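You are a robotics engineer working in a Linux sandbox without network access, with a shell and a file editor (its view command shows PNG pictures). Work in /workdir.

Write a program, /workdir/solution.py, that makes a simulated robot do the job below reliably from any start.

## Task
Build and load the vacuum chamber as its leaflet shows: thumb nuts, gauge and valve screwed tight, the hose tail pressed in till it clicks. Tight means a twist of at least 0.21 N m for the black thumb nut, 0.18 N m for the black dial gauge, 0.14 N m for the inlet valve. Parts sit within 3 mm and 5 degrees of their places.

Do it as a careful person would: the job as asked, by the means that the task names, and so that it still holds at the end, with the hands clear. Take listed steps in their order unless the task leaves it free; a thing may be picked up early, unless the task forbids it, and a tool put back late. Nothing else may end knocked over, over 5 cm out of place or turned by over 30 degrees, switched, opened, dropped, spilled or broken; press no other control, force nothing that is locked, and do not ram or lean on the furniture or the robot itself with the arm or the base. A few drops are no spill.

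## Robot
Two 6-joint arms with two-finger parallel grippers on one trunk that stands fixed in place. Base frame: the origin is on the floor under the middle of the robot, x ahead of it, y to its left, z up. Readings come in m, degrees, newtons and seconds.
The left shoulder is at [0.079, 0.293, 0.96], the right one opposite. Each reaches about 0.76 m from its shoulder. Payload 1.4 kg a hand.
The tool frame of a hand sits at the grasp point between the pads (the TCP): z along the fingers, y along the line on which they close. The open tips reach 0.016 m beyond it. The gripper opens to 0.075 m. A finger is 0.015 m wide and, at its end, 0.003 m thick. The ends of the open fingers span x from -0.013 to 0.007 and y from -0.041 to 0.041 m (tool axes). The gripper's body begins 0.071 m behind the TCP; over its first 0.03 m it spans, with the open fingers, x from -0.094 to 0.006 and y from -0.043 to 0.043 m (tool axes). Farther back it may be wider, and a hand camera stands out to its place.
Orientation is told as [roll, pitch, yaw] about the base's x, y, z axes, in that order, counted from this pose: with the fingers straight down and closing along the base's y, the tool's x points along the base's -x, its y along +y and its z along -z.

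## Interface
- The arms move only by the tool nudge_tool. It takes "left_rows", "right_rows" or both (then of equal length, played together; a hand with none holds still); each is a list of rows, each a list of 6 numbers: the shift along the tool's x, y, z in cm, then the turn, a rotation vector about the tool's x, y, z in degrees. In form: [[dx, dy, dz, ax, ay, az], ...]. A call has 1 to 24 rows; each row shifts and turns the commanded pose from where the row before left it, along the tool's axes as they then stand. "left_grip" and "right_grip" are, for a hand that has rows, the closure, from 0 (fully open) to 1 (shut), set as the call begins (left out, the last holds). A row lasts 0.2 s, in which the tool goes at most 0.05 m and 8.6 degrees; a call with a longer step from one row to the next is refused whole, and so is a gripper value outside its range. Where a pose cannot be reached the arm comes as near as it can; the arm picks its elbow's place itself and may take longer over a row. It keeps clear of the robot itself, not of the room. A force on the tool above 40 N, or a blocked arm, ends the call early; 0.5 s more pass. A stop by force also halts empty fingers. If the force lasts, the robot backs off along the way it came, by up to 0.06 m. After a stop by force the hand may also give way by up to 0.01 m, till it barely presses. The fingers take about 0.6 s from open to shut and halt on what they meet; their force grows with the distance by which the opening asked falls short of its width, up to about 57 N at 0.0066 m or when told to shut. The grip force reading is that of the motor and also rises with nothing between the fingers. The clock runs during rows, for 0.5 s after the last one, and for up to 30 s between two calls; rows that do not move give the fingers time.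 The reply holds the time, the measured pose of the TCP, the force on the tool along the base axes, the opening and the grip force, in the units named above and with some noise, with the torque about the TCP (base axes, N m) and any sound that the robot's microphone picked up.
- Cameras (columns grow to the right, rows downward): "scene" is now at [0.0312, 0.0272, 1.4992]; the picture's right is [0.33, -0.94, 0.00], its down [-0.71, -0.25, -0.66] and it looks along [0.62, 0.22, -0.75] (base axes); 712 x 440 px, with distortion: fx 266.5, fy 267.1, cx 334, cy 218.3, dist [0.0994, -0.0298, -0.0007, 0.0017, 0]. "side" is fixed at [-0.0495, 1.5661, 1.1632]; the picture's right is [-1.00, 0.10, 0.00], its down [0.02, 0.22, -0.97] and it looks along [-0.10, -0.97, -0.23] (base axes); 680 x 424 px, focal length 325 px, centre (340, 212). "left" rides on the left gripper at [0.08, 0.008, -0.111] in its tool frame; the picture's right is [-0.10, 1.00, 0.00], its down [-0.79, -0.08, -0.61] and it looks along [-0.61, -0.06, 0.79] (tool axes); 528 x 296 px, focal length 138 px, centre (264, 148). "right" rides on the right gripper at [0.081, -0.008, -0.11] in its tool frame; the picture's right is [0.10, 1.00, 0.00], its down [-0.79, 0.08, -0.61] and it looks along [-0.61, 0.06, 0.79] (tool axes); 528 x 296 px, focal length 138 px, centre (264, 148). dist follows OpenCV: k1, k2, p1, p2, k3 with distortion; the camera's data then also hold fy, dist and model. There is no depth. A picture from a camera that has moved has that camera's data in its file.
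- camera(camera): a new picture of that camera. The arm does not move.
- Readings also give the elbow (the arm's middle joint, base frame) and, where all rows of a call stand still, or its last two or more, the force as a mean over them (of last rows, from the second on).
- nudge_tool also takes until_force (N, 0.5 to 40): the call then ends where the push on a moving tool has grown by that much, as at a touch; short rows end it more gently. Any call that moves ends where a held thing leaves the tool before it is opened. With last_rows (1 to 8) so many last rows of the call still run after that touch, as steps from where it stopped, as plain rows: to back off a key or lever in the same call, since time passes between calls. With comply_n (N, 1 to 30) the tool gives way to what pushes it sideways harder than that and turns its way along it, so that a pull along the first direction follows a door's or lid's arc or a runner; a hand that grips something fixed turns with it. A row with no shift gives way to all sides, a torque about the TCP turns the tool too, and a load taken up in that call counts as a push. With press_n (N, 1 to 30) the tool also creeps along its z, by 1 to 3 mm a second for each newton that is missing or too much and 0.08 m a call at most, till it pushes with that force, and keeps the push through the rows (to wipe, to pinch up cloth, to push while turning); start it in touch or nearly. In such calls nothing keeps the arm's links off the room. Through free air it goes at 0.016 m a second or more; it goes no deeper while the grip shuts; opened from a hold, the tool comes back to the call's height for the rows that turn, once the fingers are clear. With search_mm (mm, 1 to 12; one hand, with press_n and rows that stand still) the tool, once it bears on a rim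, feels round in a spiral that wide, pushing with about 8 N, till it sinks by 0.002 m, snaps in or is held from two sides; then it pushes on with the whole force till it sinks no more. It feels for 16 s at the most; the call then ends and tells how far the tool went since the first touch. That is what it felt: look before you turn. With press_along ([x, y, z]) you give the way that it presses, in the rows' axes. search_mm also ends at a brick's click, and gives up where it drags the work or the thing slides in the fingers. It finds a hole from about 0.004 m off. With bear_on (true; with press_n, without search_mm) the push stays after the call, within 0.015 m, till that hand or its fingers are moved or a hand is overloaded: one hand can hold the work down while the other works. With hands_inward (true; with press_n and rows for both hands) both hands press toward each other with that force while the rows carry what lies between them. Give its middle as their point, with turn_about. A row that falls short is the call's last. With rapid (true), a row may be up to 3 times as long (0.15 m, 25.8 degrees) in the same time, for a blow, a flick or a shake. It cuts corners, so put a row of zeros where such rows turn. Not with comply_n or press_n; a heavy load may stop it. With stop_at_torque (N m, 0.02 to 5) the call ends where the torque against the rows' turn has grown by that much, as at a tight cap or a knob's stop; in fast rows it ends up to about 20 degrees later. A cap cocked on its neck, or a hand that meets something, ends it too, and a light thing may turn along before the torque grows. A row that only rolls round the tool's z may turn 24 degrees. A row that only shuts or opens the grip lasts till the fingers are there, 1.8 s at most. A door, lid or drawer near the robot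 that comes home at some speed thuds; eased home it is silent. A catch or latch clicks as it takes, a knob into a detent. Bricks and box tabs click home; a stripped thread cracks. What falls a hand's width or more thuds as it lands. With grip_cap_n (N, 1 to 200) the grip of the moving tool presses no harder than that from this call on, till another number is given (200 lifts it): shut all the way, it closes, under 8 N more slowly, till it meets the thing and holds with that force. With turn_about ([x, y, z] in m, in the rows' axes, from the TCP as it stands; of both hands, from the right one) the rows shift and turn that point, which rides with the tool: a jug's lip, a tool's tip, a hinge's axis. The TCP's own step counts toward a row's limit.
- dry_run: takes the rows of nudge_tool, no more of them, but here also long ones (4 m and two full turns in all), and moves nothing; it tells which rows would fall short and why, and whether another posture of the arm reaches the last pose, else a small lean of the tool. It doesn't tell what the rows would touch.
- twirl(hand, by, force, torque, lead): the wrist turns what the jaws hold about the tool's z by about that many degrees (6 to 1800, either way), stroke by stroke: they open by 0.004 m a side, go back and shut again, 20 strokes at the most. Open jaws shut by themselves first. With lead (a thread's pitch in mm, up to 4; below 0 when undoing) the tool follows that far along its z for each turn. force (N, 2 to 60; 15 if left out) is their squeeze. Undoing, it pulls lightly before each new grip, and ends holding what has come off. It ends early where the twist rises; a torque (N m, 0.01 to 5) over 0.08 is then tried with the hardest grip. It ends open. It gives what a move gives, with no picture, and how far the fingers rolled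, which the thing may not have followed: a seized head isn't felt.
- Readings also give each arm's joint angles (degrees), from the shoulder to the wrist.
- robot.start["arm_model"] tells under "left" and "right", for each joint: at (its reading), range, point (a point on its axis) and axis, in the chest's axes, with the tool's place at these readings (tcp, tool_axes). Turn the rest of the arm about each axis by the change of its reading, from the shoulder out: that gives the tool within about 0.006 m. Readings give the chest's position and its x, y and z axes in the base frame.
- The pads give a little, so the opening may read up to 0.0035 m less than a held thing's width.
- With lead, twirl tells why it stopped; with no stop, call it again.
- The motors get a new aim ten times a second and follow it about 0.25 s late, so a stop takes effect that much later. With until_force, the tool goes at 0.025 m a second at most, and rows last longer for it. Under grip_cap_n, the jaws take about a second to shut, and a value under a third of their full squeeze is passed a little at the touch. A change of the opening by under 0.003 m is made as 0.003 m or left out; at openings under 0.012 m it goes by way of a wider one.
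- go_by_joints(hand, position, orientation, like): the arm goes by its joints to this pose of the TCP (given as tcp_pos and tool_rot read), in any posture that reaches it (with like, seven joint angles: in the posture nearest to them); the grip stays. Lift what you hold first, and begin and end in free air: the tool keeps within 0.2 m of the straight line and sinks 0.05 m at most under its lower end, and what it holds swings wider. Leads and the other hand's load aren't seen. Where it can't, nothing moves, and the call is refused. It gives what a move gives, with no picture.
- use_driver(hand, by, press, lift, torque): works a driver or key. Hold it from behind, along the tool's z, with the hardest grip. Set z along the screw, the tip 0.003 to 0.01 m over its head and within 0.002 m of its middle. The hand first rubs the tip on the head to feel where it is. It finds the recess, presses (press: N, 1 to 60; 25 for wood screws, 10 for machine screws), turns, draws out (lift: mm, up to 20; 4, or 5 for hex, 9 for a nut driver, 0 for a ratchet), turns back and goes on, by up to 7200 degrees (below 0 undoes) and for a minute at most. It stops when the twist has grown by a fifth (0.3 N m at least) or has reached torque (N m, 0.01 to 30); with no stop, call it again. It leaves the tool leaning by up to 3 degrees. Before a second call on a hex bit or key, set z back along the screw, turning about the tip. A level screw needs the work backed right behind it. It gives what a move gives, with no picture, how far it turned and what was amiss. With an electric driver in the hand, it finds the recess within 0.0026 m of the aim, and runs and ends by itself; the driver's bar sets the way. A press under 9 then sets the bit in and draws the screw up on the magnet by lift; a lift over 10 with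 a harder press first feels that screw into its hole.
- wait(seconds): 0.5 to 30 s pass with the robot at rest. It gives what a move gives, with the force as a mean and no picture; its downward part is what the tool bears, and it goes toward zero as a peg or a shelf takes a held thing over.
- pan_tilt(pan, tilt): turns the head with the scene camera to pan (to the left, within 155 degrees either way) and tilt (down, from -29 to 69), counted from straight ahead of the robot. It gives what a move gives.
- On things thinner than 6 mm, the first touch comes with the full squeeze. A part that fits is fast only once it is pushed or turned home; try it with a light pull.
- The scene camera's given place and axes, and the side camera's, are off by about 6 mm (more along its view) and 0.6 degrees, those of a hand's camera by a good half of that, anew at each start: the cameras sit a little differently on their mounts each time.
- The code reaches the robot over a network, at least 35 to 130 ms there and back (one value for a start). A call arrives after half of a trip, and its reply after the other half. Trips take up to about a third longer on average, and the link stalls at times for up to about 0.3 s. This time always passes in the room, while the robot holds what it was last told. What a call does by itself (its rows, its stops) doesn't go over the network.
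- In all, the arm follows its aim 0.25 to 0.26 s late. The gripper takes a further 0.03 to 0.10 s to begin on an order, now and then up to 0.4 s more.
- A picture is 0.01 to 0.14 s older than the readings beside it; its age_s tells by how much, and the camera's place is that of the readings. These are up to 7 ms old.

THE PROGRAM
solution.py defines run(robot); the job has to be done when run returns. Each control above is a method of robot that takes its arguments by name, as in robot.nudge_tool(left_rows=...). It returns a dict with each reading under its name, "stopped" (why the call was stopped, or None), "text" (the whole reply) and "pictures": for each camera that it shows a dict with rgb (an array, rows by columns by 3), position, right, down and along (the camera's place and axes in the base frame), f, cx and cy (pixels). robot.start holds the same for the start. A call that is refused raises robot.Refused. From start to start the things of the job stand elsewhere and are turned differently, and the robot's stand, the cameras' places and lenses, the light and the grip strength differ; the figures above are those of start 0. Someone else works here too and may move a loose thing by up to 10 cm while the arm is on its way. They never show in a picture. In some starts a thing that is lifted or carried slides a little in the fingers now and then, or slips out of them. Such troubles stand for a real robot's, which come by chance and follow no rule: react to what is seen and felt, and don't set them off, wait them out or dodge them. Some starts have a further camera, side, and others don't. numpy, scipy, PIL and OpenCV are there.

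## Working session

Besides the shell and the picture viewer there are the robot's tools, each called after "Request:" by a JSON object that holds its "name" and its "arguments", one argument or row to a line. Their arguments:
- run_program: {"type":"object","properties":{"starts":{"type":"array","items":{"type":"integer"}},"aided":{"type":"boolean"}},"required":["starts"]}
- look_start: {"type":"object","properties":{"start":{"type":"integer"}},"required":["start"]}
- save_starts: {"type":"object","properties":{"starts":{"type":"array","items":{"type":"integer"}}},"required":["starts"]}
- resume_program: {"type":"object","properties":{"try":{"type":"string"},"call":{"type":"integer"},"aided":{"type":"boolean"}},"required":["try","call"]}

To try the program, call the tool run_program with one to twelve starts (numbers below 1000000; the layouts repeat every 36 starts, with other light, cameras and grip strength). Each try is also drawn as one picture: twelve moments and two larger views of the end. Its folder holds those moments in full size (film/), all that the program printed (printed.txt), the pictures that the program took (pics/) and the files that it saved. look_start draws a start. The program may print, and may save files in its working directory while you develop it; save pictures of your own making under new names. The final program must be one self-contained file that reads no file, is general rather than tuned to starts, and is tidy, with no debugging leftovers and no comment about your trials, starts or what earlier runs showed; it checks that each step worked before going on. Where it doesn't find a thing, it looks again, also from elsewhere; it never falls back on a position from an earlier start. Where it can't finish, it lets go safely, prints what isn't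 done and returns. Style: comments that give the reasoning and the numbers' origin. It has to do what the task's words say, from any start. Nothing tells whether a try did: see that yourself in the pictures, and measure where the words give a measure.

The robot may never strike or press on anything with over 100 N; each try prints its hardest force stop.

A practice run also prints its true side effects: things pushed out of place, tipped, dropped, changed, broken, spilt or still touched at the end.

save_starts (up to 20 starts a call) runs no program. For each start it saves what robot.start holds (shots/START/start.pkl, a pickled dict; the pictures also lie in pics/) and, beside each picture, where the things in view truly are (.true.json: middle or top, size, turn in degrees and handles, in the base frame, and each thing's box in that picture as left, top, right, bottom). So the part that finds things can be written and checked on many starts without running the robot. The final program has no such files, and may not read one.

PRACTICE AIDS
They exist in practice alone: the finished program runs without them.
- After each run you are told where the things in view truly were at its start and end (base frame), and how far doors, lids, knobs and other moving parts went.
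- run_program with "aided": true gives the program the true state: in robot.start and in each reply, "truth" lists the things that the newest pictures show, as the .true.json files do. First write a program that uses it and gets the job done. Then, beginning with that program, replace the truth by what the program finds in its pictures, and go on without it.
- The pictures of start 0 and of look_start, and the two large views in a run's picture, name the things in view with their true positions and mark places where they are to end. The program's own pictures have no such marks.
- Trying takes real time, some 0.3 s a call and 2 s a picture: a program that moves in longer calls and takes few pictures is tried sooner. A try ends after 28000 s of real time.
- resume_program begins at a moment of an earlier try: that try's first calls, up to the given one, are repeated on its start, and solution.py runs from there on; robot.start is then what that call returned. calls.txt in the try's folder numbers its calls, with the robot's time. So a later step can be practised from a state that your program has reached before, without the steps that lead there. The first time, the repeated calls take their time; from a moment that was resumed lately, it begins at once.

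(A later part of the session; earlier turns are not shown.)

```bash
cd /workdir && ls && wc -l src/*.py
```

```text
backups
build.py
dev
pics
runs
shots
solution.py
src
start0
   170 src/a_geometry.py
   164 src/b_shapes.py
   209 src/c_vision.py
   335 src/d_arm.py
   156 src/e_calibration.py
   138 src/f_parts.py
   144 src/g_finding.py
   144 src/h_planning.py
   162 src/i_cell.py
    98 src/j_grips.py
   326 src/k_handling.py
   157 src/l_arranging.py
   134 src/m_screwing.py
    89 src/n_job.py
  2426 total
```

```bash
cd /workdir && cat src/a_geometry.py src/b_shapes.py
```

```text
import copy
import itertools

import cv2
import numpy as np
from scipy.spatial import ConvexHull, cKDTree
from scipy.spatial.distance import cdist
from scipy.spatial.transform import Rotation

MM = 1e-3
DEG = np.pi / 180
EX, EY, EZ = np.eye(3)
FINGERS_DOWN = np.diag([-1.0, 1.0, -1.0])  # tool axes at roll = pitch = yaw = 0


class Failed(Exception):
    """A step, or one attempt at it, did not work out."""


# ---------------------------------------------------------------------------
# Poses: 4 x 4 matrices, in metres and radians; most helpers also take stacks.
# ---------------------------------------------------------------------------

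def pose(rotation=None, at=(0, 0, 0)):
    T = np.eye(4)
    if rotation is not None:
        T[:3, :3] = rotation
    T[:3, 3] = at
    return T


def inverse(T):
    out = np.zeros_like(T)
    out[..., :3, :3] = np.swapaxes(T[..., :3, :3], -1, -2)
    out[..., :3, 3] = -np.einsum("...ji,...j->...i", T[..., :3, :3], T[..., :3, 3])
    out[..., 3, 3] = 1
    return out


def apply(T, points):
    return np.asarray(points, float) @ T[:3, :3].T + T[:3, 3]


def turn(vector):
    return cv2.Rodrigues(np.asarray(vector, float))[0]


def turn_vector(rotation):
    return Rotation.from_matrix(rotation[..., :3, :3]).as_rotvec()


def flat(x=0.0, y=0.0, z=0.0, yaw=0.0):
    return pose(turn(yaw * EZ), (x, y, z))


def nudged(x):
    """The pose for a small shift x[:3] and turn x[3:]."""
    return pose(turn(x[3:]), x[:3])


def shifted(T, by):
    return pose(T[:3, :3], T[:3, 3] + by)


def yaw_of(T):
    return np.arctan2(T[1, 0] - T[0, 1], T[0, 0] + T[1, 1])


def tilt_of(T):
    return np.arccos(np.clip(T[2, 2], -1, 1))


def wrapped(angle, period=2 * np.pi):
    return (angle + period / 2) % period - period / 2


def norm(v):
    return np.sqrt(np.sum(np.square(v), axis=-1))


def unit(v):
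    return v / (norm(v)[..., None] + 1e-12)


def hand_axes(heading, lean=0.0, roll=0.0):
    """Fingers down, rolled about themselves, then leaned out toward `heading`."""
    return turn(heading * EZ) @ turn(-lean * EY) @ turn(roll * EZ) @ FINGERS_DOWN


# ---------------------------------------------------------------------------
# Kinematics. The lengths are those of robot.start["arm_model"], turned to the
# posture with the upper arm upright, the forearm level and the fingers down.
# ---------------------------------------------------------------------------

JOINTS = [0, 1, 3, 4, 5, 6]  # the third of the seven angles read is a dummy
SQUARE = np.array([0, 0, 90, 90, 90, 0]) * DEG
LOWEST = np.array([-148, -88, 2, -88, 2, -118]) * DEG
HIGHEST = np.array([173, 118, 175, 88, 178, 118]) * DEG
SHOULDER = np.array([0.020, 0, 0])
UPPER_ARM = np.array([0, 0, 0.264])
FOREARM = np.array([0.245, 0, 0.060])
WRIST_DROP = np.array([0, 0, -0.074])
WRIST_TO_TCP = np.array([0.044, 0, 0.1663])  # tool axes


def about(axis, angle):
    """Stack of rotations about base axis 0, 1 or 2."""
    R = np.zeros(np.shape(angle) + (3, 3))
    i, j = (axis + 1) % 3, (axis + 2) % 3
    R[..., axis, axis] = 1
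    R[..., i, i] = R[..., j, j] = np.cos(angle)
    R[..., j, i] = np.sin(angle)
    R[..., i, j] = -R[..., j, i]
    return R


class Chain:
    def __init__(self, side):
        self.sign = 1 if side == "left" else -1
        self.root = np.array([0.06, 0.3 * self.sign, 0.96])

    def frames(self, q):
        """Tool pose, and a point on each joint's axis with its direction."""
        d, s = np.moveaxis(np.asarray(q) - SQUARE, -1, 0), self.sign
        r1 = about(2, -s * d[0])
        r2, r3, r4 = (r1 @ about(1, d[1:k].sum(0)) for k in (2, 3, 4))
        r5 = r4 @ about(0, s * d[4])
        tool = r5 @ about(2, s * d[5]) @ FINGERS_DOWN
        shoulder = self.root + r1 @ SHOULDER
        elbow = shoulder + r2 @ UPPER_ARM
        knuckle = elbow + r3 @ FOREARM
        wrist = knuckle + r4 @ WRIST_DROP
        T = np.zeros(d.shape[1:] + (4, 4))
        T[..., :3, :3], T[..., :3, 3], T[..., 3, 3] = tool, wrist + tool @ WRIST_TO_TCP, 1
        points = np.stack([self.root + 0 * wrist, shoulder, elbow, knuckle, wrist, wrist], -2)
        axes = np.stack([-s * r1[..., 2], r1[..., 1], r1[..., 1], r1[..., 1],
                         s * r4[..., 0], s * r5[..., 2]], -2)
        return T, points, axes

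    def tool(self, q):
        return self.frames(q)[0]

    def jacobian(self, q, point=(0, 0, 0)):
        """Shift of a point (tool axes) and turn of the tool, per joint angle."""
        T, points, axes = self.frames(q)
        return np.vstack([np.cross(axes, apply(T, point) - points).T, axes.T])

    def solve(self, T):
        """Elbow-up joint angles for tool poses; NaN where the arm is too short."""
        s = self.sign
        wrist = T[..., :3, 3] - T[..., :3, :3] @ WRIST_TO_TCP - self.root
        heading = np.arctan2(wrist[..., 1], wrist[..., 0])
        M = about(2, -heading) @ T[..., :3, :3] @ FINGERS_DOWN
        pitch = np.arctan2(M[..., 0, 2], M[..., 2, 2])
        out = norm(wrist[..., :2]) - SHOULDER[0] - WRIST_DROP[2] * np.sin(pitch)
        up = wrist[..., 2] - WRIST_DROP[2] * np.cos(pitch)
        a, b, c = UPPER_ARM[2], norm(FOREARM), np.hypot(out, up)
        with np.errstate(invalid="ignore"):
            q2 = np.arctan2(out, up) - np.arccos((a * a + c * c - b * b) / (2 * a * c))
            q3 = np.arccos((c * c - a * a - b * b) / (2 * a * b)) - np.arctan2(FOREARM[0], FOREARM[2])
        return SQUARE + np.stack([-s * heading, q2, q3, pitch - q2 - q3,
                                  -s * np.arcsin(np.clip(M[..., 1, 2], -1, 1)),
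                                  s * np.arctan2(M[..., 1, 0], M[..., 1, 1])], -1)

    def wrist_load(self, q):
        """Torque of the hand's weight (about 1.1 kg) on the three wrist joints."""
        T, points, axes = self.frames(q)
        middle = T[..., :3, 3] + T[..., :3, :3] @ np.array([-0.028, 0, -0.125])
        torque = np.sum(axes * np.cross(middle[..., None, :] - points, -11 * EZ), -1)
        return torque * np.array([0, 0, 0, 1, 1, 1])


# ---------------------------------------------------------------------------
# Solids. A part is a list of them; they give its edges for the cameras, tell
# what they hide, and how far a point is from them. Sizes are given in mm.
# `tone` is the change of colour from outside an outline to inside it, as
# (brightness, red - green, blue - brightness); None where it has no fixed sign.
# ---------------------------------------------------------------------------

def spaced(length, pitch=2 * MM, least=2):
    count = max(least, int(round(length / pitch)))
    return (np.arange(count) + 0.5) / count


def edge(points, along, face_a, face_b, eye):
    """Samples of an edge between two faces: place, way, inward way, faces seen."""
    seen = sum((np.sum(n * (eye - points), -1) > 0).astype(int) for n in (face_a, face_b))
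    wide = lambda v: np.broadcast_to(v, points.shape)
    return np.column_stack([points, wide(along), wide(-(face_a + face_b)), seen])


class Solid:
    def __init__(self, z, at=(0, 0), frame=None, edges="tbs", tone=None, clear=False, weight=1.0):
        self.low, self.high = z[0] * MM, z[1] * MM
        self.frame = pose(at=(at[0] * MM, at[1] * MM, 0)) if frame is None else frame
        self.local = inverse(self.frame)
        self.wanted, self.tone, self.clear, self.weight = edges, tone, clear, weight

    def moved(self, T):
        twin = copy.copy(self)
        twin.frame, twin.local = T @ self.frame, inverse(T @ self.frame)
        return twin

    def curves(self, eye):
        """The wanted edges: t(op), b(ottom), s(ides); T and B are those of a hole."""
        for c in self.edges(apply(self.local, eye)):
            R = self.frame[:3, :3].T
            yield np.column_stack([apply(self.frame, c[:, :3]), c[:, 3:6] @ R, c[:, 6:9] @ R, c[:, 9]])

    def hides(self, points, eye):
        p = apply(self.local, points)
        way = apply(self.local, eye) - p
        length = norm(way)
        way = way / length[:, None]
        rise = np.where(np.abs(way[:, 2]) < 1e-9, 1e-9, way[:, 2])
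        a, b = (self.low + 2e-5 - p[:, 2]) / rise, (self.high - 2e-5 - p[:, 2]) / rise
        near, far = np.maximum(np.minimum(a, b), 0), np.minimum(np.maximum(a, b), length)
        return self.chord(p[:, :2], way[:, :2], near, far) > 0.2 * MM

    def distance(self, points):
        p = apply(self.local, points)
        side = self.sideways(p[..., :2])
        ends = np.maximum(self.low - p[..., 2], p[..., 2] - self.high)
        return np.hypot(np.maximum(side, 0), np.maximum(ends, 0)) + np.minimum(np.maximum(side, ends), 0)


class Round(Solid):
    def __init__(self, radius, z, hole=0.0, **more):
        super().__init__(z, **more)
        self.radius, self.hole = radius * MM, hole * MM

    def edges(self, eye):
        rims = (("t", self.radius, self.high, 1, 1), ("b", self.radius, self.low, 1, -1),
                ("T", self.hole, self.high, -1, 1), ("B", self.hole, self.low, -1, -1))
        for key, radius, z, outward, upward in rims:
            if key in self.wanted:
                a = 2 * np.pi * spaced(2 * np.pi * np.sqrt(radius * 6 * MM), 1.2 * MM)
                out = np.column_stack([np.cos(a), np.sin(a), 0 * a])
                yield edge(radius * out + z * EZ, np.cross(EZ, out), outward * out, upward * EZ, eye)
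        if "s" in self.wanted:
            z = self.low + spaced(self.high - self.low) * (self.high - self.low)
            for side in (1, -1):
                a = np.arctan2(eye[1], eye[0]) + side * np.arccos(min(1, self.radius / norm(eye[:2])))
                out = np.array([np.cos(a), np.sin(a), 0])
                line = edge(self.radius * out + np.outer(z, EZ), EZ, out, out, eye)
                line[:, 9] = 1
                yield line

    def chord(self, p, way, near, far):
        a, b, c = np.sum(way * way, 1) + 1e-12, np.sum(p * way, 1), np.sum(p * p, 1)

        def within(radius):
            half = np.sqrt(np.maximum(b * b - a * (c - radius ** 2), 0))
            return np.maximum(np.minimum(far, (half - b) / a) - np.maximum(near, (-half - b) / a), 0)
        return within(self.radius - 2e-5) - (within(self.hole + 2e-5) if self.hole else 0)

    def sideways(self, p):
        r = norm(p)
        return np.maximum(r - self.radius, self.hole - r) if self.hole else r - self.radius

    def footprint(self):
        a = 2 * np.pi * spaced(2 * np.pi * self.radius, 12 * MM, 8)
        return self.radius * np.column_stack([np.cos(a), np.sin(a)])


class Glass(Round):
    """A clear tube. Each wall that the eye looks through adds to its tint: those steps are its edges."""

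    def edges(self, eye):
        a = 2 * np.pi * spaced(1, 1 / 120)
        out = np.column_stack([np.cos(a), np.sin(a), 0 * a])
        near = out @ eye > self.radius
        for z, upward in ((self.high, 1), (self.low, -1)):
            radius = np.where(near == (upward * (eye[2] - z) > 0), self.hole, self.radius)
            yield np.column_stack([radius[:, None] * out + z * EZ, np.cross(EZ, out), 0 * out - upward * EZ, 1 + 0 * a])
        yield from super().edges(eye)


class Prism(Solid):
    """A convex polygon, corners counterclockwise, drawn out along z."""

    def __init__(self, corners, z, **more):
        super().__init__(z, **more)
        self.corners = np.array(corners, float) * MM
        self.sides = np.roll(self.corners, -1, 0) - self.corners
        self.normals = unit(self.sides[:, ::-1] * [1, -1])
        self.offsets = np.sum(self.normals * self.corners, 1)

    def edges(self, eye):
        faces = np.column_stack([self.normals, 0 * self.offsets])
        for k, (corner, side) in enumerate(zip(self.corners, self.sides)):
            line = np.r_[corner, 0] + np.outer(spaced(norm(side), least=1), np.r_[side, 0])
            for key, z, upward in (("t", self.high, EZ), ("b", self.low, -EZ)):
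                if key in self.wanted:
                    yield edge(line + z * EZ, unit(np.r_[side, 0]), faces[k], upward, eye)
            if "s" in self.wanted:
                z = self.low + spaced(self.high - self.low) * (self.high - self.low)
                yield edge(np.r_[corner, 0] + np.outer(z, EZ), EZ, faces[k], faces[k - 1], eye)

    def chord(self, p, way, near, far):
        rate = way @ self.normals.T
        rate = np.where(np.abs(rate) < 1e-9, 1e-9, rate)
        t = (self.offsets - 2e-5 - p @ self.normals.T) / rate
        return (np.minimum(np.where(rate > 0, t, 9).min(1), far)
                - np.maximum(np.where(rate < 0, t, -9).max(1), near))

    def sideways(self, p):
        return (p @ self.normals.T - self.offsets).max(-1)

    def footprint(self):
        return np.vstack([c + np.outer(spaced(norm(s), 12 * MM, 1) - spaced(norm(s), 12 * MM, 1)[0], s)
                          for c, s in zip(self.corners, self.sides)])


def box(x, y, z, **more):
    return Prism([(x[0], y[0]), (x[1], y[0]), (x[1], y[1]), (x[0], y[1])], z, **more)


def hexagon(radius, z, start=0.0, **more):
    a = start + np.arange(6) * np.pi / 3
    return Prism(radius * np.column_stack([np.cos(a), np.sin(a)]), z, **more)


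class Wire:
    """A bare outline that hides nothing; `inward` points to the part's side of it."""
    clear, weight = True, 1.0

    def __init__(self, corners, inward, tone):
        self.corners, self.inward, self.tone = np.array(corners, float) * MM, np.array(inward, float), tone

    def curves(self, eye):
        for a, b in zip(self.corners, self.corners[1:]):
            line = a + np.outer(spaced(1, 0.125), b - a)
            yield np.column_stack([line, np.tile(np.r_[unit(b - a), self.inward, 1], (len(line), 1))])
```

```bash
cd /workdir && cat src/c_vision.py src/e_calibration.py
```

```text
# ---------------------------------------------------------------------------
# Pictures, and fitting a part's edges to them
# ---------------------------------------------------------------------------

def sample(image, pixels):
    shape = pixels.shape[:-1]
    u, v = pixels.reshape(shape[0], -1, 2).astype(np.float32).transpose(2, 0, 1)
    out = cv2.remap(image, u, v, cv2.INTER_CUBIC, borderMode=cv2.BORDER_REPLICATE)
    return out.reshape(shape + image.shape[2:])


class View:
    """One picture as a pinhole camera at the pose T (x right, y down, z ahead)."""

    def __init__(self, picture):
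        self.f = picture["f"]
        self.middle = np.array([picture["cx"], picture["cy"]]) - 0.5  # counted from pixel centres
        self.K = np.array([[self.f, 0, self.middle[0]], [0, self.f, self.middle[1]], [0, 0, 1]])
        self.rgb = np.ascontiguousarray(picture["rgb"])
        self.free = np.ones(self.rgb.shape[:2], np.uint8)  # 0 where the robot is in the way
        if "dist" in picture:
            lens = self.K.copy()
            lens[1, 1] = picture.get("fy", self.f)
            maps = cv2.initUndistortRectifyMap(lens, np.array(picture["dist"], float), None, self.K,
                                               self.free.shape[::-1], cv2.CV_32FC1)
            self.rgb = cv2.remap(self.rgb, *maps, cv2.INTER_CUBIC)
            self.free = cv2.erode(cv2.remap(self.free, *maps, cv2.INTER_NEAREST), np.ones((5, 5)))
        axes = np.array([picture["right"], picture["down"], picture["along"]]).T
        self.T = pose(Rotation.from_matrix(axes).as_matrix(), picture["position"])
        self.arm = self.shares = None
        self.hands = []  # other hands that stood in the picture, as (solids, pose)
        self.balance(np.ones(3))

    def balance(self, gains):
        self.balanced = rgb = self.rgb.astype(np.float32) * np.asarray(gains, np.float32)
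        light = rgb.mean(2)
        self.colour = cv2.GaussianBlur(np.dstack([light, rgb[..., 0] - rgb[..., 1], rgb[..., 2] - light]),
                                       (0, 0), 0.5)
        self.du, self.dv = (cv2.Scharr(self.colour, -1, *d) / 32 for d in ((1, 0), (0, 1)))

    def pixels(self, points):
        """Pixels of points in the camera's axes; those behind it land far outside."""
        ahead = points[..., 2:] > 0.01
        return np.where(ahead, points[..., :2] / np.maximum(points[..., 2:], 0.01) * self.f + self.middle, -99)

    def project(self, points):
        return self.pixels(apply(inverse(self.T), points))

    def rays(self, pixels):
        flat_rays = np.concatenate([(pixels - self.middle) / self.f, np.ones(pixels.shape[:-1] + (1,))], -1)
        return unit(flat_rays @ self.T[:3, :3].T)

    def usable(self, pixels):
        rows, columns = self.free.shape
        u, v = np.moveaxis(np.round(pixels).astype(int), -1, 0)
        inside = (u > 1) & (u < columns - 2) & (v > 1) & (v < rows - 2)
        return inside & (self.free[np.clip(v, 0, rows - 1), np.clip(u, 0, columns - 1)] > 0)

    def cover(self, points, margin=2):
        """Mark the convex hull of these points (camera axes) as not usable."""
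        points = points[points[:, 2] > 0.011]
        if len(points) > 2:
            hull = cv2.convexHull(np.round(np.clip(self.pixels(points), -3000, 3000)).astype(np.int32))
            cv2.fillConvexPoly(self.free, hull, 0)
            cv2.polylines(self.free, [hull], True, 0, 2 * margin)


class Outline:
    """The edges of solids at the pose T that a view can see, as short samples."""

    def __init__(self, view, solids, T, others=(), masked=True):
        self.view, self.to_camera = view, inverse(view.T) @ T
        eye = inverse(self.to_camera)[:3, 3]
        curves = [(s, c) for s in solids for c in s.curves(eye)]
        per_curve = lambda values: np.repeat(np.array(values, float), [len(c) for _, c in curves], 0)
        data = np.vstack([c for _, c in curves])
        points, along, inward, faces = data[:, :3], data[:, 3:6], data[:, 6:9], data[:, 9]
        pixels = self.pixels(points)
        shown = (faces > 0) | (per_curve([s.clear for s, _ in curves]) > 0)
        for solid in solids:
            if not solid.clear:
                shown[shown] = ~solid.hides(points[shown], eye)
        self.whole = max(shown.sum(), 1)
        shown &= view.usable(pixels) if masked else pixels[:, 0] > 0
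        for other_solids, other_T in [*others, *view.hands]:
            relative = inverse(other_T) @ T
            there, other_eye = apply(relative, points), apply(relative, eye)
            for solid in other_solids:
                if not solid.clear and shown.any():
                    shown[shown] = ~solid.hides(there[shown], other_eye)
        # A crease close beside an outline would only be drawn to that stronger edge.
        crease = faces == 2
        if (shown & crease).any() and (shown & ~crease).any():
            gap = cKDTree(pixels[shown & ~crease]).query(pixels[shown & crease])[0]
            shown[shown & crease] = gap > 2.5
        step = self.pixels(points + 1e-4 * along) - pixels
        normals = unit(step[:, ::-1] * [1, -1])
        normals[np.sum(normals * (self.pixels(points + 1e-4 * inward) - pixels), 1) < 0] *= -1
        tones = per_curve([(0, 0, 0) if s.tone is None else s.tone for s, _ in curves])
        tones[crease] = 0
        # Samples closer than a pixel and a half share their evidence.
        weights = per_curve([s.weight for s, _ in curves]) * np.where(crease, 0.5, 1)
        weights *= np.clip(norm(step) * 1e4 * 1.5 * MM, 0.1, 1.5) / 1.5
        self.all_points, self.shown = points, shown
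        self.points, self.at, self.normals = points[shown], pixels[shown], normals[shown]
        self.tones, self.weights = tones[shown], weights[shown]
        self.curve = per_curve(range(len(curves)))[shown]

    def pixels(self, points):
        return self.view.pixels(apply(self.to_camera, points))

    def strength(self, gradient):
        """Edge strength from colour gradients (sample, position, channel)."""
        signed = np.einsum("npc,nc->np", gradient, self.tones)
        return np.where(self.tones.any(1)[:, None], signed, norm(gradient))

    def measure(self, reach):
        """Offset in pixels to the picture's edge along each normal, and its clarity."""
        offsets = np.arange(-reach - 0.5, reach + 0.75, 0.25)
        at = self.at[:, None] + offsets[:, None] * self.normals[:, None]
        own = (sample(self.view.du, at) * self.normals[:, None, :1]
               + sample(self.view.dv, at) * self.normals[:, None, 1:])
        # Pooling along the curve lifts faint edges over the grain and the wood's streaks.
        pooled, count = own.copy(), np.ones(len(own))
        for k in (1, 2):
            near = (self.curve[k:] == self.curve[:-k]) & (norm(self.at[k:] - self.at[:-k]) < 8)
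            pooled[k:] += own[:-k] * near[:, None, None]
            pooled[:-k] += own[k:] * near[:, None, None]
            count[k:] += near
            count[:-k] += near
        strength = np.maximum(self.strength(pooled / count[:, None, None]), 0)
        inner = strength[:, 1:-1]
        peaks = (inner >= strength[:, :-2]) & (inner > strength[:, 2:])
        merit = peaks * np.sqrt(inner) * np.exp(-(offsets[1:-1] / reach) ** 2)
        best, rows = merit.argmax(1) + 1, np.arange(len(merit))
        before, peak, after = (strength[rows, best + k] for k in (-1, 0, 1))
        offset = offsets[best] + 0.125 * (before - after) / np.minimum(before - 2 * peak + after, -1e-6)
        clarity = np.clip((peak - 1.5) / 6, 0, 1) * (merit.max(1) > 0)  # the grain gives about 1.5
        return np.where(clarity > 0, offset, 0), clarity

    def jacobian(self):
        """Pixels along the normals per shift and turn of the part, in its own axes."""
        p = apply(self.to_camera, self.points)
        slope = np.column_stack([self.normals, -np.sum(self.normals * p[:, :2], 1) / p[:, 2]])
        slope = (slope * self.view.f / p[:, 2:]) @ self.to_camera[:3, :3]
        return np.column_stack([slope, np.cross(self.points, slope)])

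    def evidence(self, at):
        """How well edges run through the samples if they lay at these pixels (sample, trial, 2)."""
        rows, columns = self.view.free.shape
        u, v = np.moveaxis(np.round(at).astype(int), -1, 0)
        u, v = np.clip(u, 0, columns - 1), np.clip(v, 0, rows - 1)
        du, dv, n = self.view.du[v, u], self.view.dv[v, u], self.normals[:, None]
        across = self.strength(du * n[..., :1] + dv * n[..., 1:])
        merit = np.clip(across - 0.5 * np.abs(self.strength(du * n[..., 1:] - dv * n[..., :1])), 0, 8)
        return self.weights @ merit / self.weights.sum()

    def best_shift(self, radius):
        """The shift in whole pixels that puts the outline on the most edges."""
        steps = np.arange(-radius, radius + 1)
        shifts = np.stack(np.meshgrid(steps, steps), -1).reshape(-1, 2)
        merit = self.evidence(self.at[:, None] + shifts) * (1 - 0.1 * (norm(shifts) / radius) ** 2)
        return shifts[merit.argmax()], merit.max()

    def best_slide(self, T, radius):
        """The same for a level shift of the part, which stands at T, by up to `radius`."""
        pixel = norm(apply(self.to_camera, self.points.mean(0))) / self.view.f
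        steps = np.linspace(-radius, radius, 2 * int(min(radius / pixel, 25)) + 3)
        shifts = np.stack(np.meshgrid(steps, steps, 0), -1).reshape(-1, 3)
        merit = self.evidence(self.pixels(self.points[:, None] + shifts @ T[:3, :3]))
        merit *= 1 - 0.1 * (norm(shifts) / radius) ** 2
        return shifts[merit.argmax()], merit.max()


class Fit:
    """A part's pose from its edges in some views, held toward a prior.

    `spread` is the prior's standard deviation of shift (mm) and turn (degrees) in the
    part's axes, or its covariance. `match` is the share of the visible edges that were
    found where the pose puts them, and `seen` the share of the part in the best view.
    """

    def __init__(self, views, solids, T, spread, others=(), reaches=(4, 3, 2, 1.5, 1.5), start=None,
                 masked=True):
        spread = np.array(spread, float)
        covariance = spread if spread.ndim == 2 else np.diag((spread * np.repeat([MM, DEG], 3)) ** 2)
        prior = np.linalg.inv(covariance)
        self.T, self.match, self.seen, self.information = T if start is None else start, 0.0, 0.0, prior
        for reach in reaches:
            outlines = [Outline(view, solids, self.T, others, masked) for view in views]
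            outlines = [o for o in outlines if len(o.at) > 5]
            if not outlines:
                self.match = self.seen = 0.0
                return
            offset, clarity = np.hstack([o.measure(reach) for o in outlines])
            J, weights = np.vstack([o.jacobian() for o in outlines]), np.hstack([o.weights for o in outlines])
            back = inverse(self.T) @ T
            pull, step = prior @ np.r_[back[:3, 3], turn_vector(back)], np.zeros(6)
            for _ in range(6):
                miss = offset - J @ step
                # Neighbouring samples share their errors, so each counts as 0.7 px, not 0.3.
                w = weights * clarity / (1 + (miss / (0.4 * reach)) ** 2) ** 2 / 0.7 ** 2
                self.information = J.T @ (J * w[:, None]) + prior
                step = np.linalg.solve(self.information, J.T @ (w * offset) + pull)
            self.T = self.T @ nudged(step)
            self.match = weights @ (clarity * (np.abs(miss) < 0.7)) / weights.sum()
            self.seen = max(len(o.at) / o.whole for o in outlines)


# ---------------------------------------------------------------------------
# Calibration. The hands lie degrees off their readings because each joint's zero is
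# off; that, and how each camera sits, is found from features that several pictures share.
# ---------------------------------------------------------------------------

def features(view):
    """SIFT on the picture as it would look straight down, and square to the leaflets."""
    grey, sift = cv2.cvtColor(view.rgb, cv2.COLOR_RGB2GRAY), cv2.SIFT_create(1200, contrastThreshold=0.02)
    focal = max(260.0, 1.3 * view.f)
    places, marks = [np.zeros((0, 2))], [np.zeros((0, 128), np.float32)]
    for ahead in (-EZ, unit(np.array([0.84, 0, -0.53]))):
        H = (np.array([[focal, 0, 450], [0, focal, 450], [0, 0, 1]])
             @ np.array([-EY, np.cross(ahead, -EY), ahead]) @ view.T[:3, :3] @ np.linalg.inv(view.K))
        image = cv2.warpPerspective(grey, H, (900, 900), flags=cv2.INTER_CUBIC)
        mask = cv2.erode(cv2.warpPerspective(view.free * 255, H, (900, 900)), np.ones((13, 13)))
        keys, found = sift.detectAndCompute(image, mask)
        if keys:
            # OpenCV's SIFT gives places a quarter of a pixel too far.
            back = np.column_stack([np.array([k.pt for k in keys]) - 0.25, np.ones(len(keys))]) @ np.linalg.inv(H).T
            ahead_of_lens = back[:, 2] > 0
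            places.append((back[:, :2] / back[:, 2:])[ahead_of_lens])
            marks.append(np.sqrt(found / found.sum(1, keepdims=True))[ahead_of_lens])
    return np.vstack(places), np.vstack(marks)


def shared_features(views):
    found, pairs = [features(view) for view in views], []
    for (i, (a, marks_a)), (j, (b, marks_b)) in itertools.combinations(enumerate(found), 2):
        if len(a) and len(b) and norm(views[i].T[:3, 3] - views[j].T[:3, 3]) > 0.03:
            alike = marks_a @ marks_b.T
            partner = alike.argmax(1)
            mutual = (alike.argmax(0)[partner] == np.arange(len(a))) & (alike.max(1) > 0.93)
            pairs.append((i, j, a[mutual], b[partner[mutual]]))
    return pairs


def ray_gaps(a, b, pixels_a, pixels_b, limit):
    """Angles by which matched rays miss each other, and their slopes by both cameras' poses."""
    ray_a, ray_b, baseline = a.rays(pixels_a), b.rays(pixels_b), b.T[:3, 3] - a.T[:3, 3]
    cos = np.sum(ray_a * ray_b, 1)
    far_a = (ray_a @ baseline - cos * (ray_b @ baseline)) / (1 - cos ** 2 + 1e-9)
    far_b = (cos * (ray_a @ baseline) - ray_b @ baseline) / (1 - cos ** 2 + 1e-9)
    to_a = (ray_a * far_a[:, None] + ray_b * far_b[:, None] + baseline) / 2
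    to_b = to_a - baseline
    scale = 1 / np.hypot(far_a, far_b)
    gap = unit(np.cross(ray_a, ray_b)) @ baseline * scale
    height = a.T[2, 3] + to_a[:, 2]
    good = ((np.abs(gap) < limit) & (np.minimum(far_a, far_b) > 0.06) & (np.maximum(far_a, far_b) < 1.3)
            & (cos < np.cos(5 * DEG)) & (height > 0.68) & (height < 1.15))
    n = unit(np.cross(to_a, to_b))
    slopes = np.hstack([-n, -np.cross(to_a, n), n, np.cross(to_b, n)]) * scale[:, None]
    return gap[good], slopes[good]


def finger_sighting(arm, views):
    """The fingertips tell where the camera sits on the hand, which no feature in the room does."""
    own, wires = [copy.copy(view) for view in views if view.arm is arm], finger_outline(FULL_OPENING)
    for view in own:
        view.T = arm.mount
    shift, _ = max((Outline(view, wires, np.eye(4), masked=False).best_shift(9) for view in own),
                   key=lambda found: found[1])
    return Fit(own, wires, np.eye(4), (4, 4, 4, 0.4, 0.4, 0.4), reaches=(5, 5, 4, 3, 2, 1.5, 1.5),
               start=pose(at=arm.mount[:3, :2] @ shift * 0.12 / own[0].f), masked=False)


SHARED = 36  # unknowns that hold for all pictures


class Calibration:
    """Sets the arms' offsets and mounts, and the poses of the views, by least squares.

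    The unknowns are, per arm, 6 offsets, 6 mount errors and the shift of its root; 6 for the scene camera;
    for each picture the little that these leave over (play in the gears); and the poses of parts.
    """

    def __init__(self, arms, views):
        self.arms, self.views, self.things = arms, views, []
        self.mounts, self.given = [arm.mount for arm in arms], [view.T for view in views]
        self.sightings, self.pairs = [finger_sighting(arm, views) for arm in arms], shared_features(views)
        mount = np.repeat([3 * MM, 0.35 * DEG], 3)
        joints, root = np.array([0.5, 0.5, 0.4, 2.5, 1.5, 2.5]) * DEG, np.array([1.5, 2.5, 4]) * MM
        self.spread = np.concatenate([joints, mount, root] * 2 + [2 * mount]
                                     + [np.repeat([0.5 * MM, 0.12 * DEG], 3)] * len(views))
        self.x = np.zeros(len(self.spread))
        for limit in np.repeat([0.1, 0.04, 0.015, 0.007, 0.004], 3):
            matches = self.improve(limit)
        if any(sum(n for n, view in zip(matches, views) if view.arm is arm) < 300 for arm in arms):
            raise Failed("too few shared features to calibrate the arms")

    def level(self, things, heights):
        """Go on with parts that are known to stand level at these heights."""
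        self.things = things
        for thing, height in zip(things, heights):
            level = flat(*thing.T[:2, 3], height, yaw_of(thing.T))
            self.given.append(level)
            self.x = np.r_[self.x, thing.T[:3, 3] - level[:3, 3], turn_vector(thing.T @ inverse(level))]
            self.spread = np.r_[self.spread, np.array([50, 50, 0.7]) * MM, np.array([0.1, 0.1, 10]) * DEG]
        for reach in (2, 2, 1.5, 1.5):
            self.improve(0.004, reach)

    def place(self, x):
        for k, arm in enumerate(self.arms):
            arm.offsets, mount, root = np.split(x[15 * k:15 * k + 15], (6, 12))
            arm.mount = nudged(mount) @ self.mounts[k]
            # The fingertips are only millimetres off: the root's place makes up for the wrist's pitch.
            arm.chain.root = arm.as_read.root + root + 0.29 * arm.offsets[3] * EX
        self.head_error = nudged(x[30:SHARED])
        for k, item in enumerate(self.views + self.things):
            if k >= len(self.views):
                item.T = self.given[k]
            elif item.arm:
                item.arm.locate(item)
            else:
                item.T = self.given[k] @ self.head_error
            rest = x[SHARED + 6 * k:SHARED + 6 * k + 6]
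            item.T = pose(turn(rest[3:]) @ item.T[:3, :3], item.T[:3, 3] + rest[:3])
        return np.array([item.T for item in self.views + self.things])

    def equations(self, limit, reach):
        """For pairs of poses: their numbers, the misses, and the misses' slopes and weights."""
        for i, j, pixels_a, pixels_b in self.pairs:
            gap, slopes = ray_gaps(self.views[i], self.views[j], pixels_a, pixels_b, limit)
            if len(gap) >= 6:
                yield i, j, gap, slopes, 1 / (1 + (4 * gap / limit) ** 2) ** 2 / max(limit / 2, 0.004) ** 2
        for (i, view), (k, thing) in itertools.product(enumerate(self.views), enumerate(self.things)):
            if view.usable(view.project(thing.T[:3, 3])):
                outline = Outline(view, thing.solids, thing.T, [(t.solids, t.T) for t in self.things if t is not thing])
                if len(outline.at) > 20:
                    offset, clarity = outline.measure(reach)
                    shift, spin = (part @ thing.T[:3, :3].T for part in np.hsplit(outline.jacobian(), 2))
                    slopes = np.hstack([shift, spin + np.cross(thing.T[:3, 3] - view.T[:3, 3], shift), -shift, -spin])
                    weights = outline.weights * clarity / (1 + (offset / (0.4 * reach)) ** 2) ** 2
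                    yield i, len(self.views) + k, offset, slopes, weights / 1.5 ** 2

    def improve(self, limit, reach=None):
        count = len(self.x) - SHARED
        moved, poses = [self.place(self.x + 1e-6 * e) for e in np.eye(len(self.x))[:SHARED]], self.place(self.x)
        by_unknown = np.hstack([np.array([np.hstack([m[:, :3, 3] - poses[:, :3, 3], turn_vector(
            m[:, :3, :3] @ poses[:, :3, :3].transpose(0, 2, 1))]).ravel() / 1e-6 for m in moved]).T, np.eye(count)])
        H, g, matches = np.zeros((count, count)), np.zeros(count), np.zeros(len(poses))
        for i, j, miss, slopes, weights in self.equations(limit, reach):
            both = np.r_[6 * i:6 * i + 6, 6 * j:6 * j + 6]
            H[np.ix_(both, both)] += slopes.T @ (slopes * weights[:, None])
            g[both] -= slopes.T @ (weights * miss)
            matches[[i, j]] += len(miss)
        H, g = by_unknown.T @ H @ by_unknown + np.diag(self.spread ** -2), by_unknown.T @ g - self.x / self.spread ** 2
        for k, fit in enumerate(self.sightings):
            # Less weight than the fit claims: its pictures all show the same edges.
            own, seen, weight = slice(15 * k + 6, 15 * k + 12), inverse(fit.T), fit.information / 3
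            H[own, own] += weight
            g[own] += weight @ (np.r_[seen[:3, 3], turn_vector(seen)] - self.x[own])
        self.x = self.x + np.linalg.solve(H, g)
        self.place(self.x)
        return matches
```

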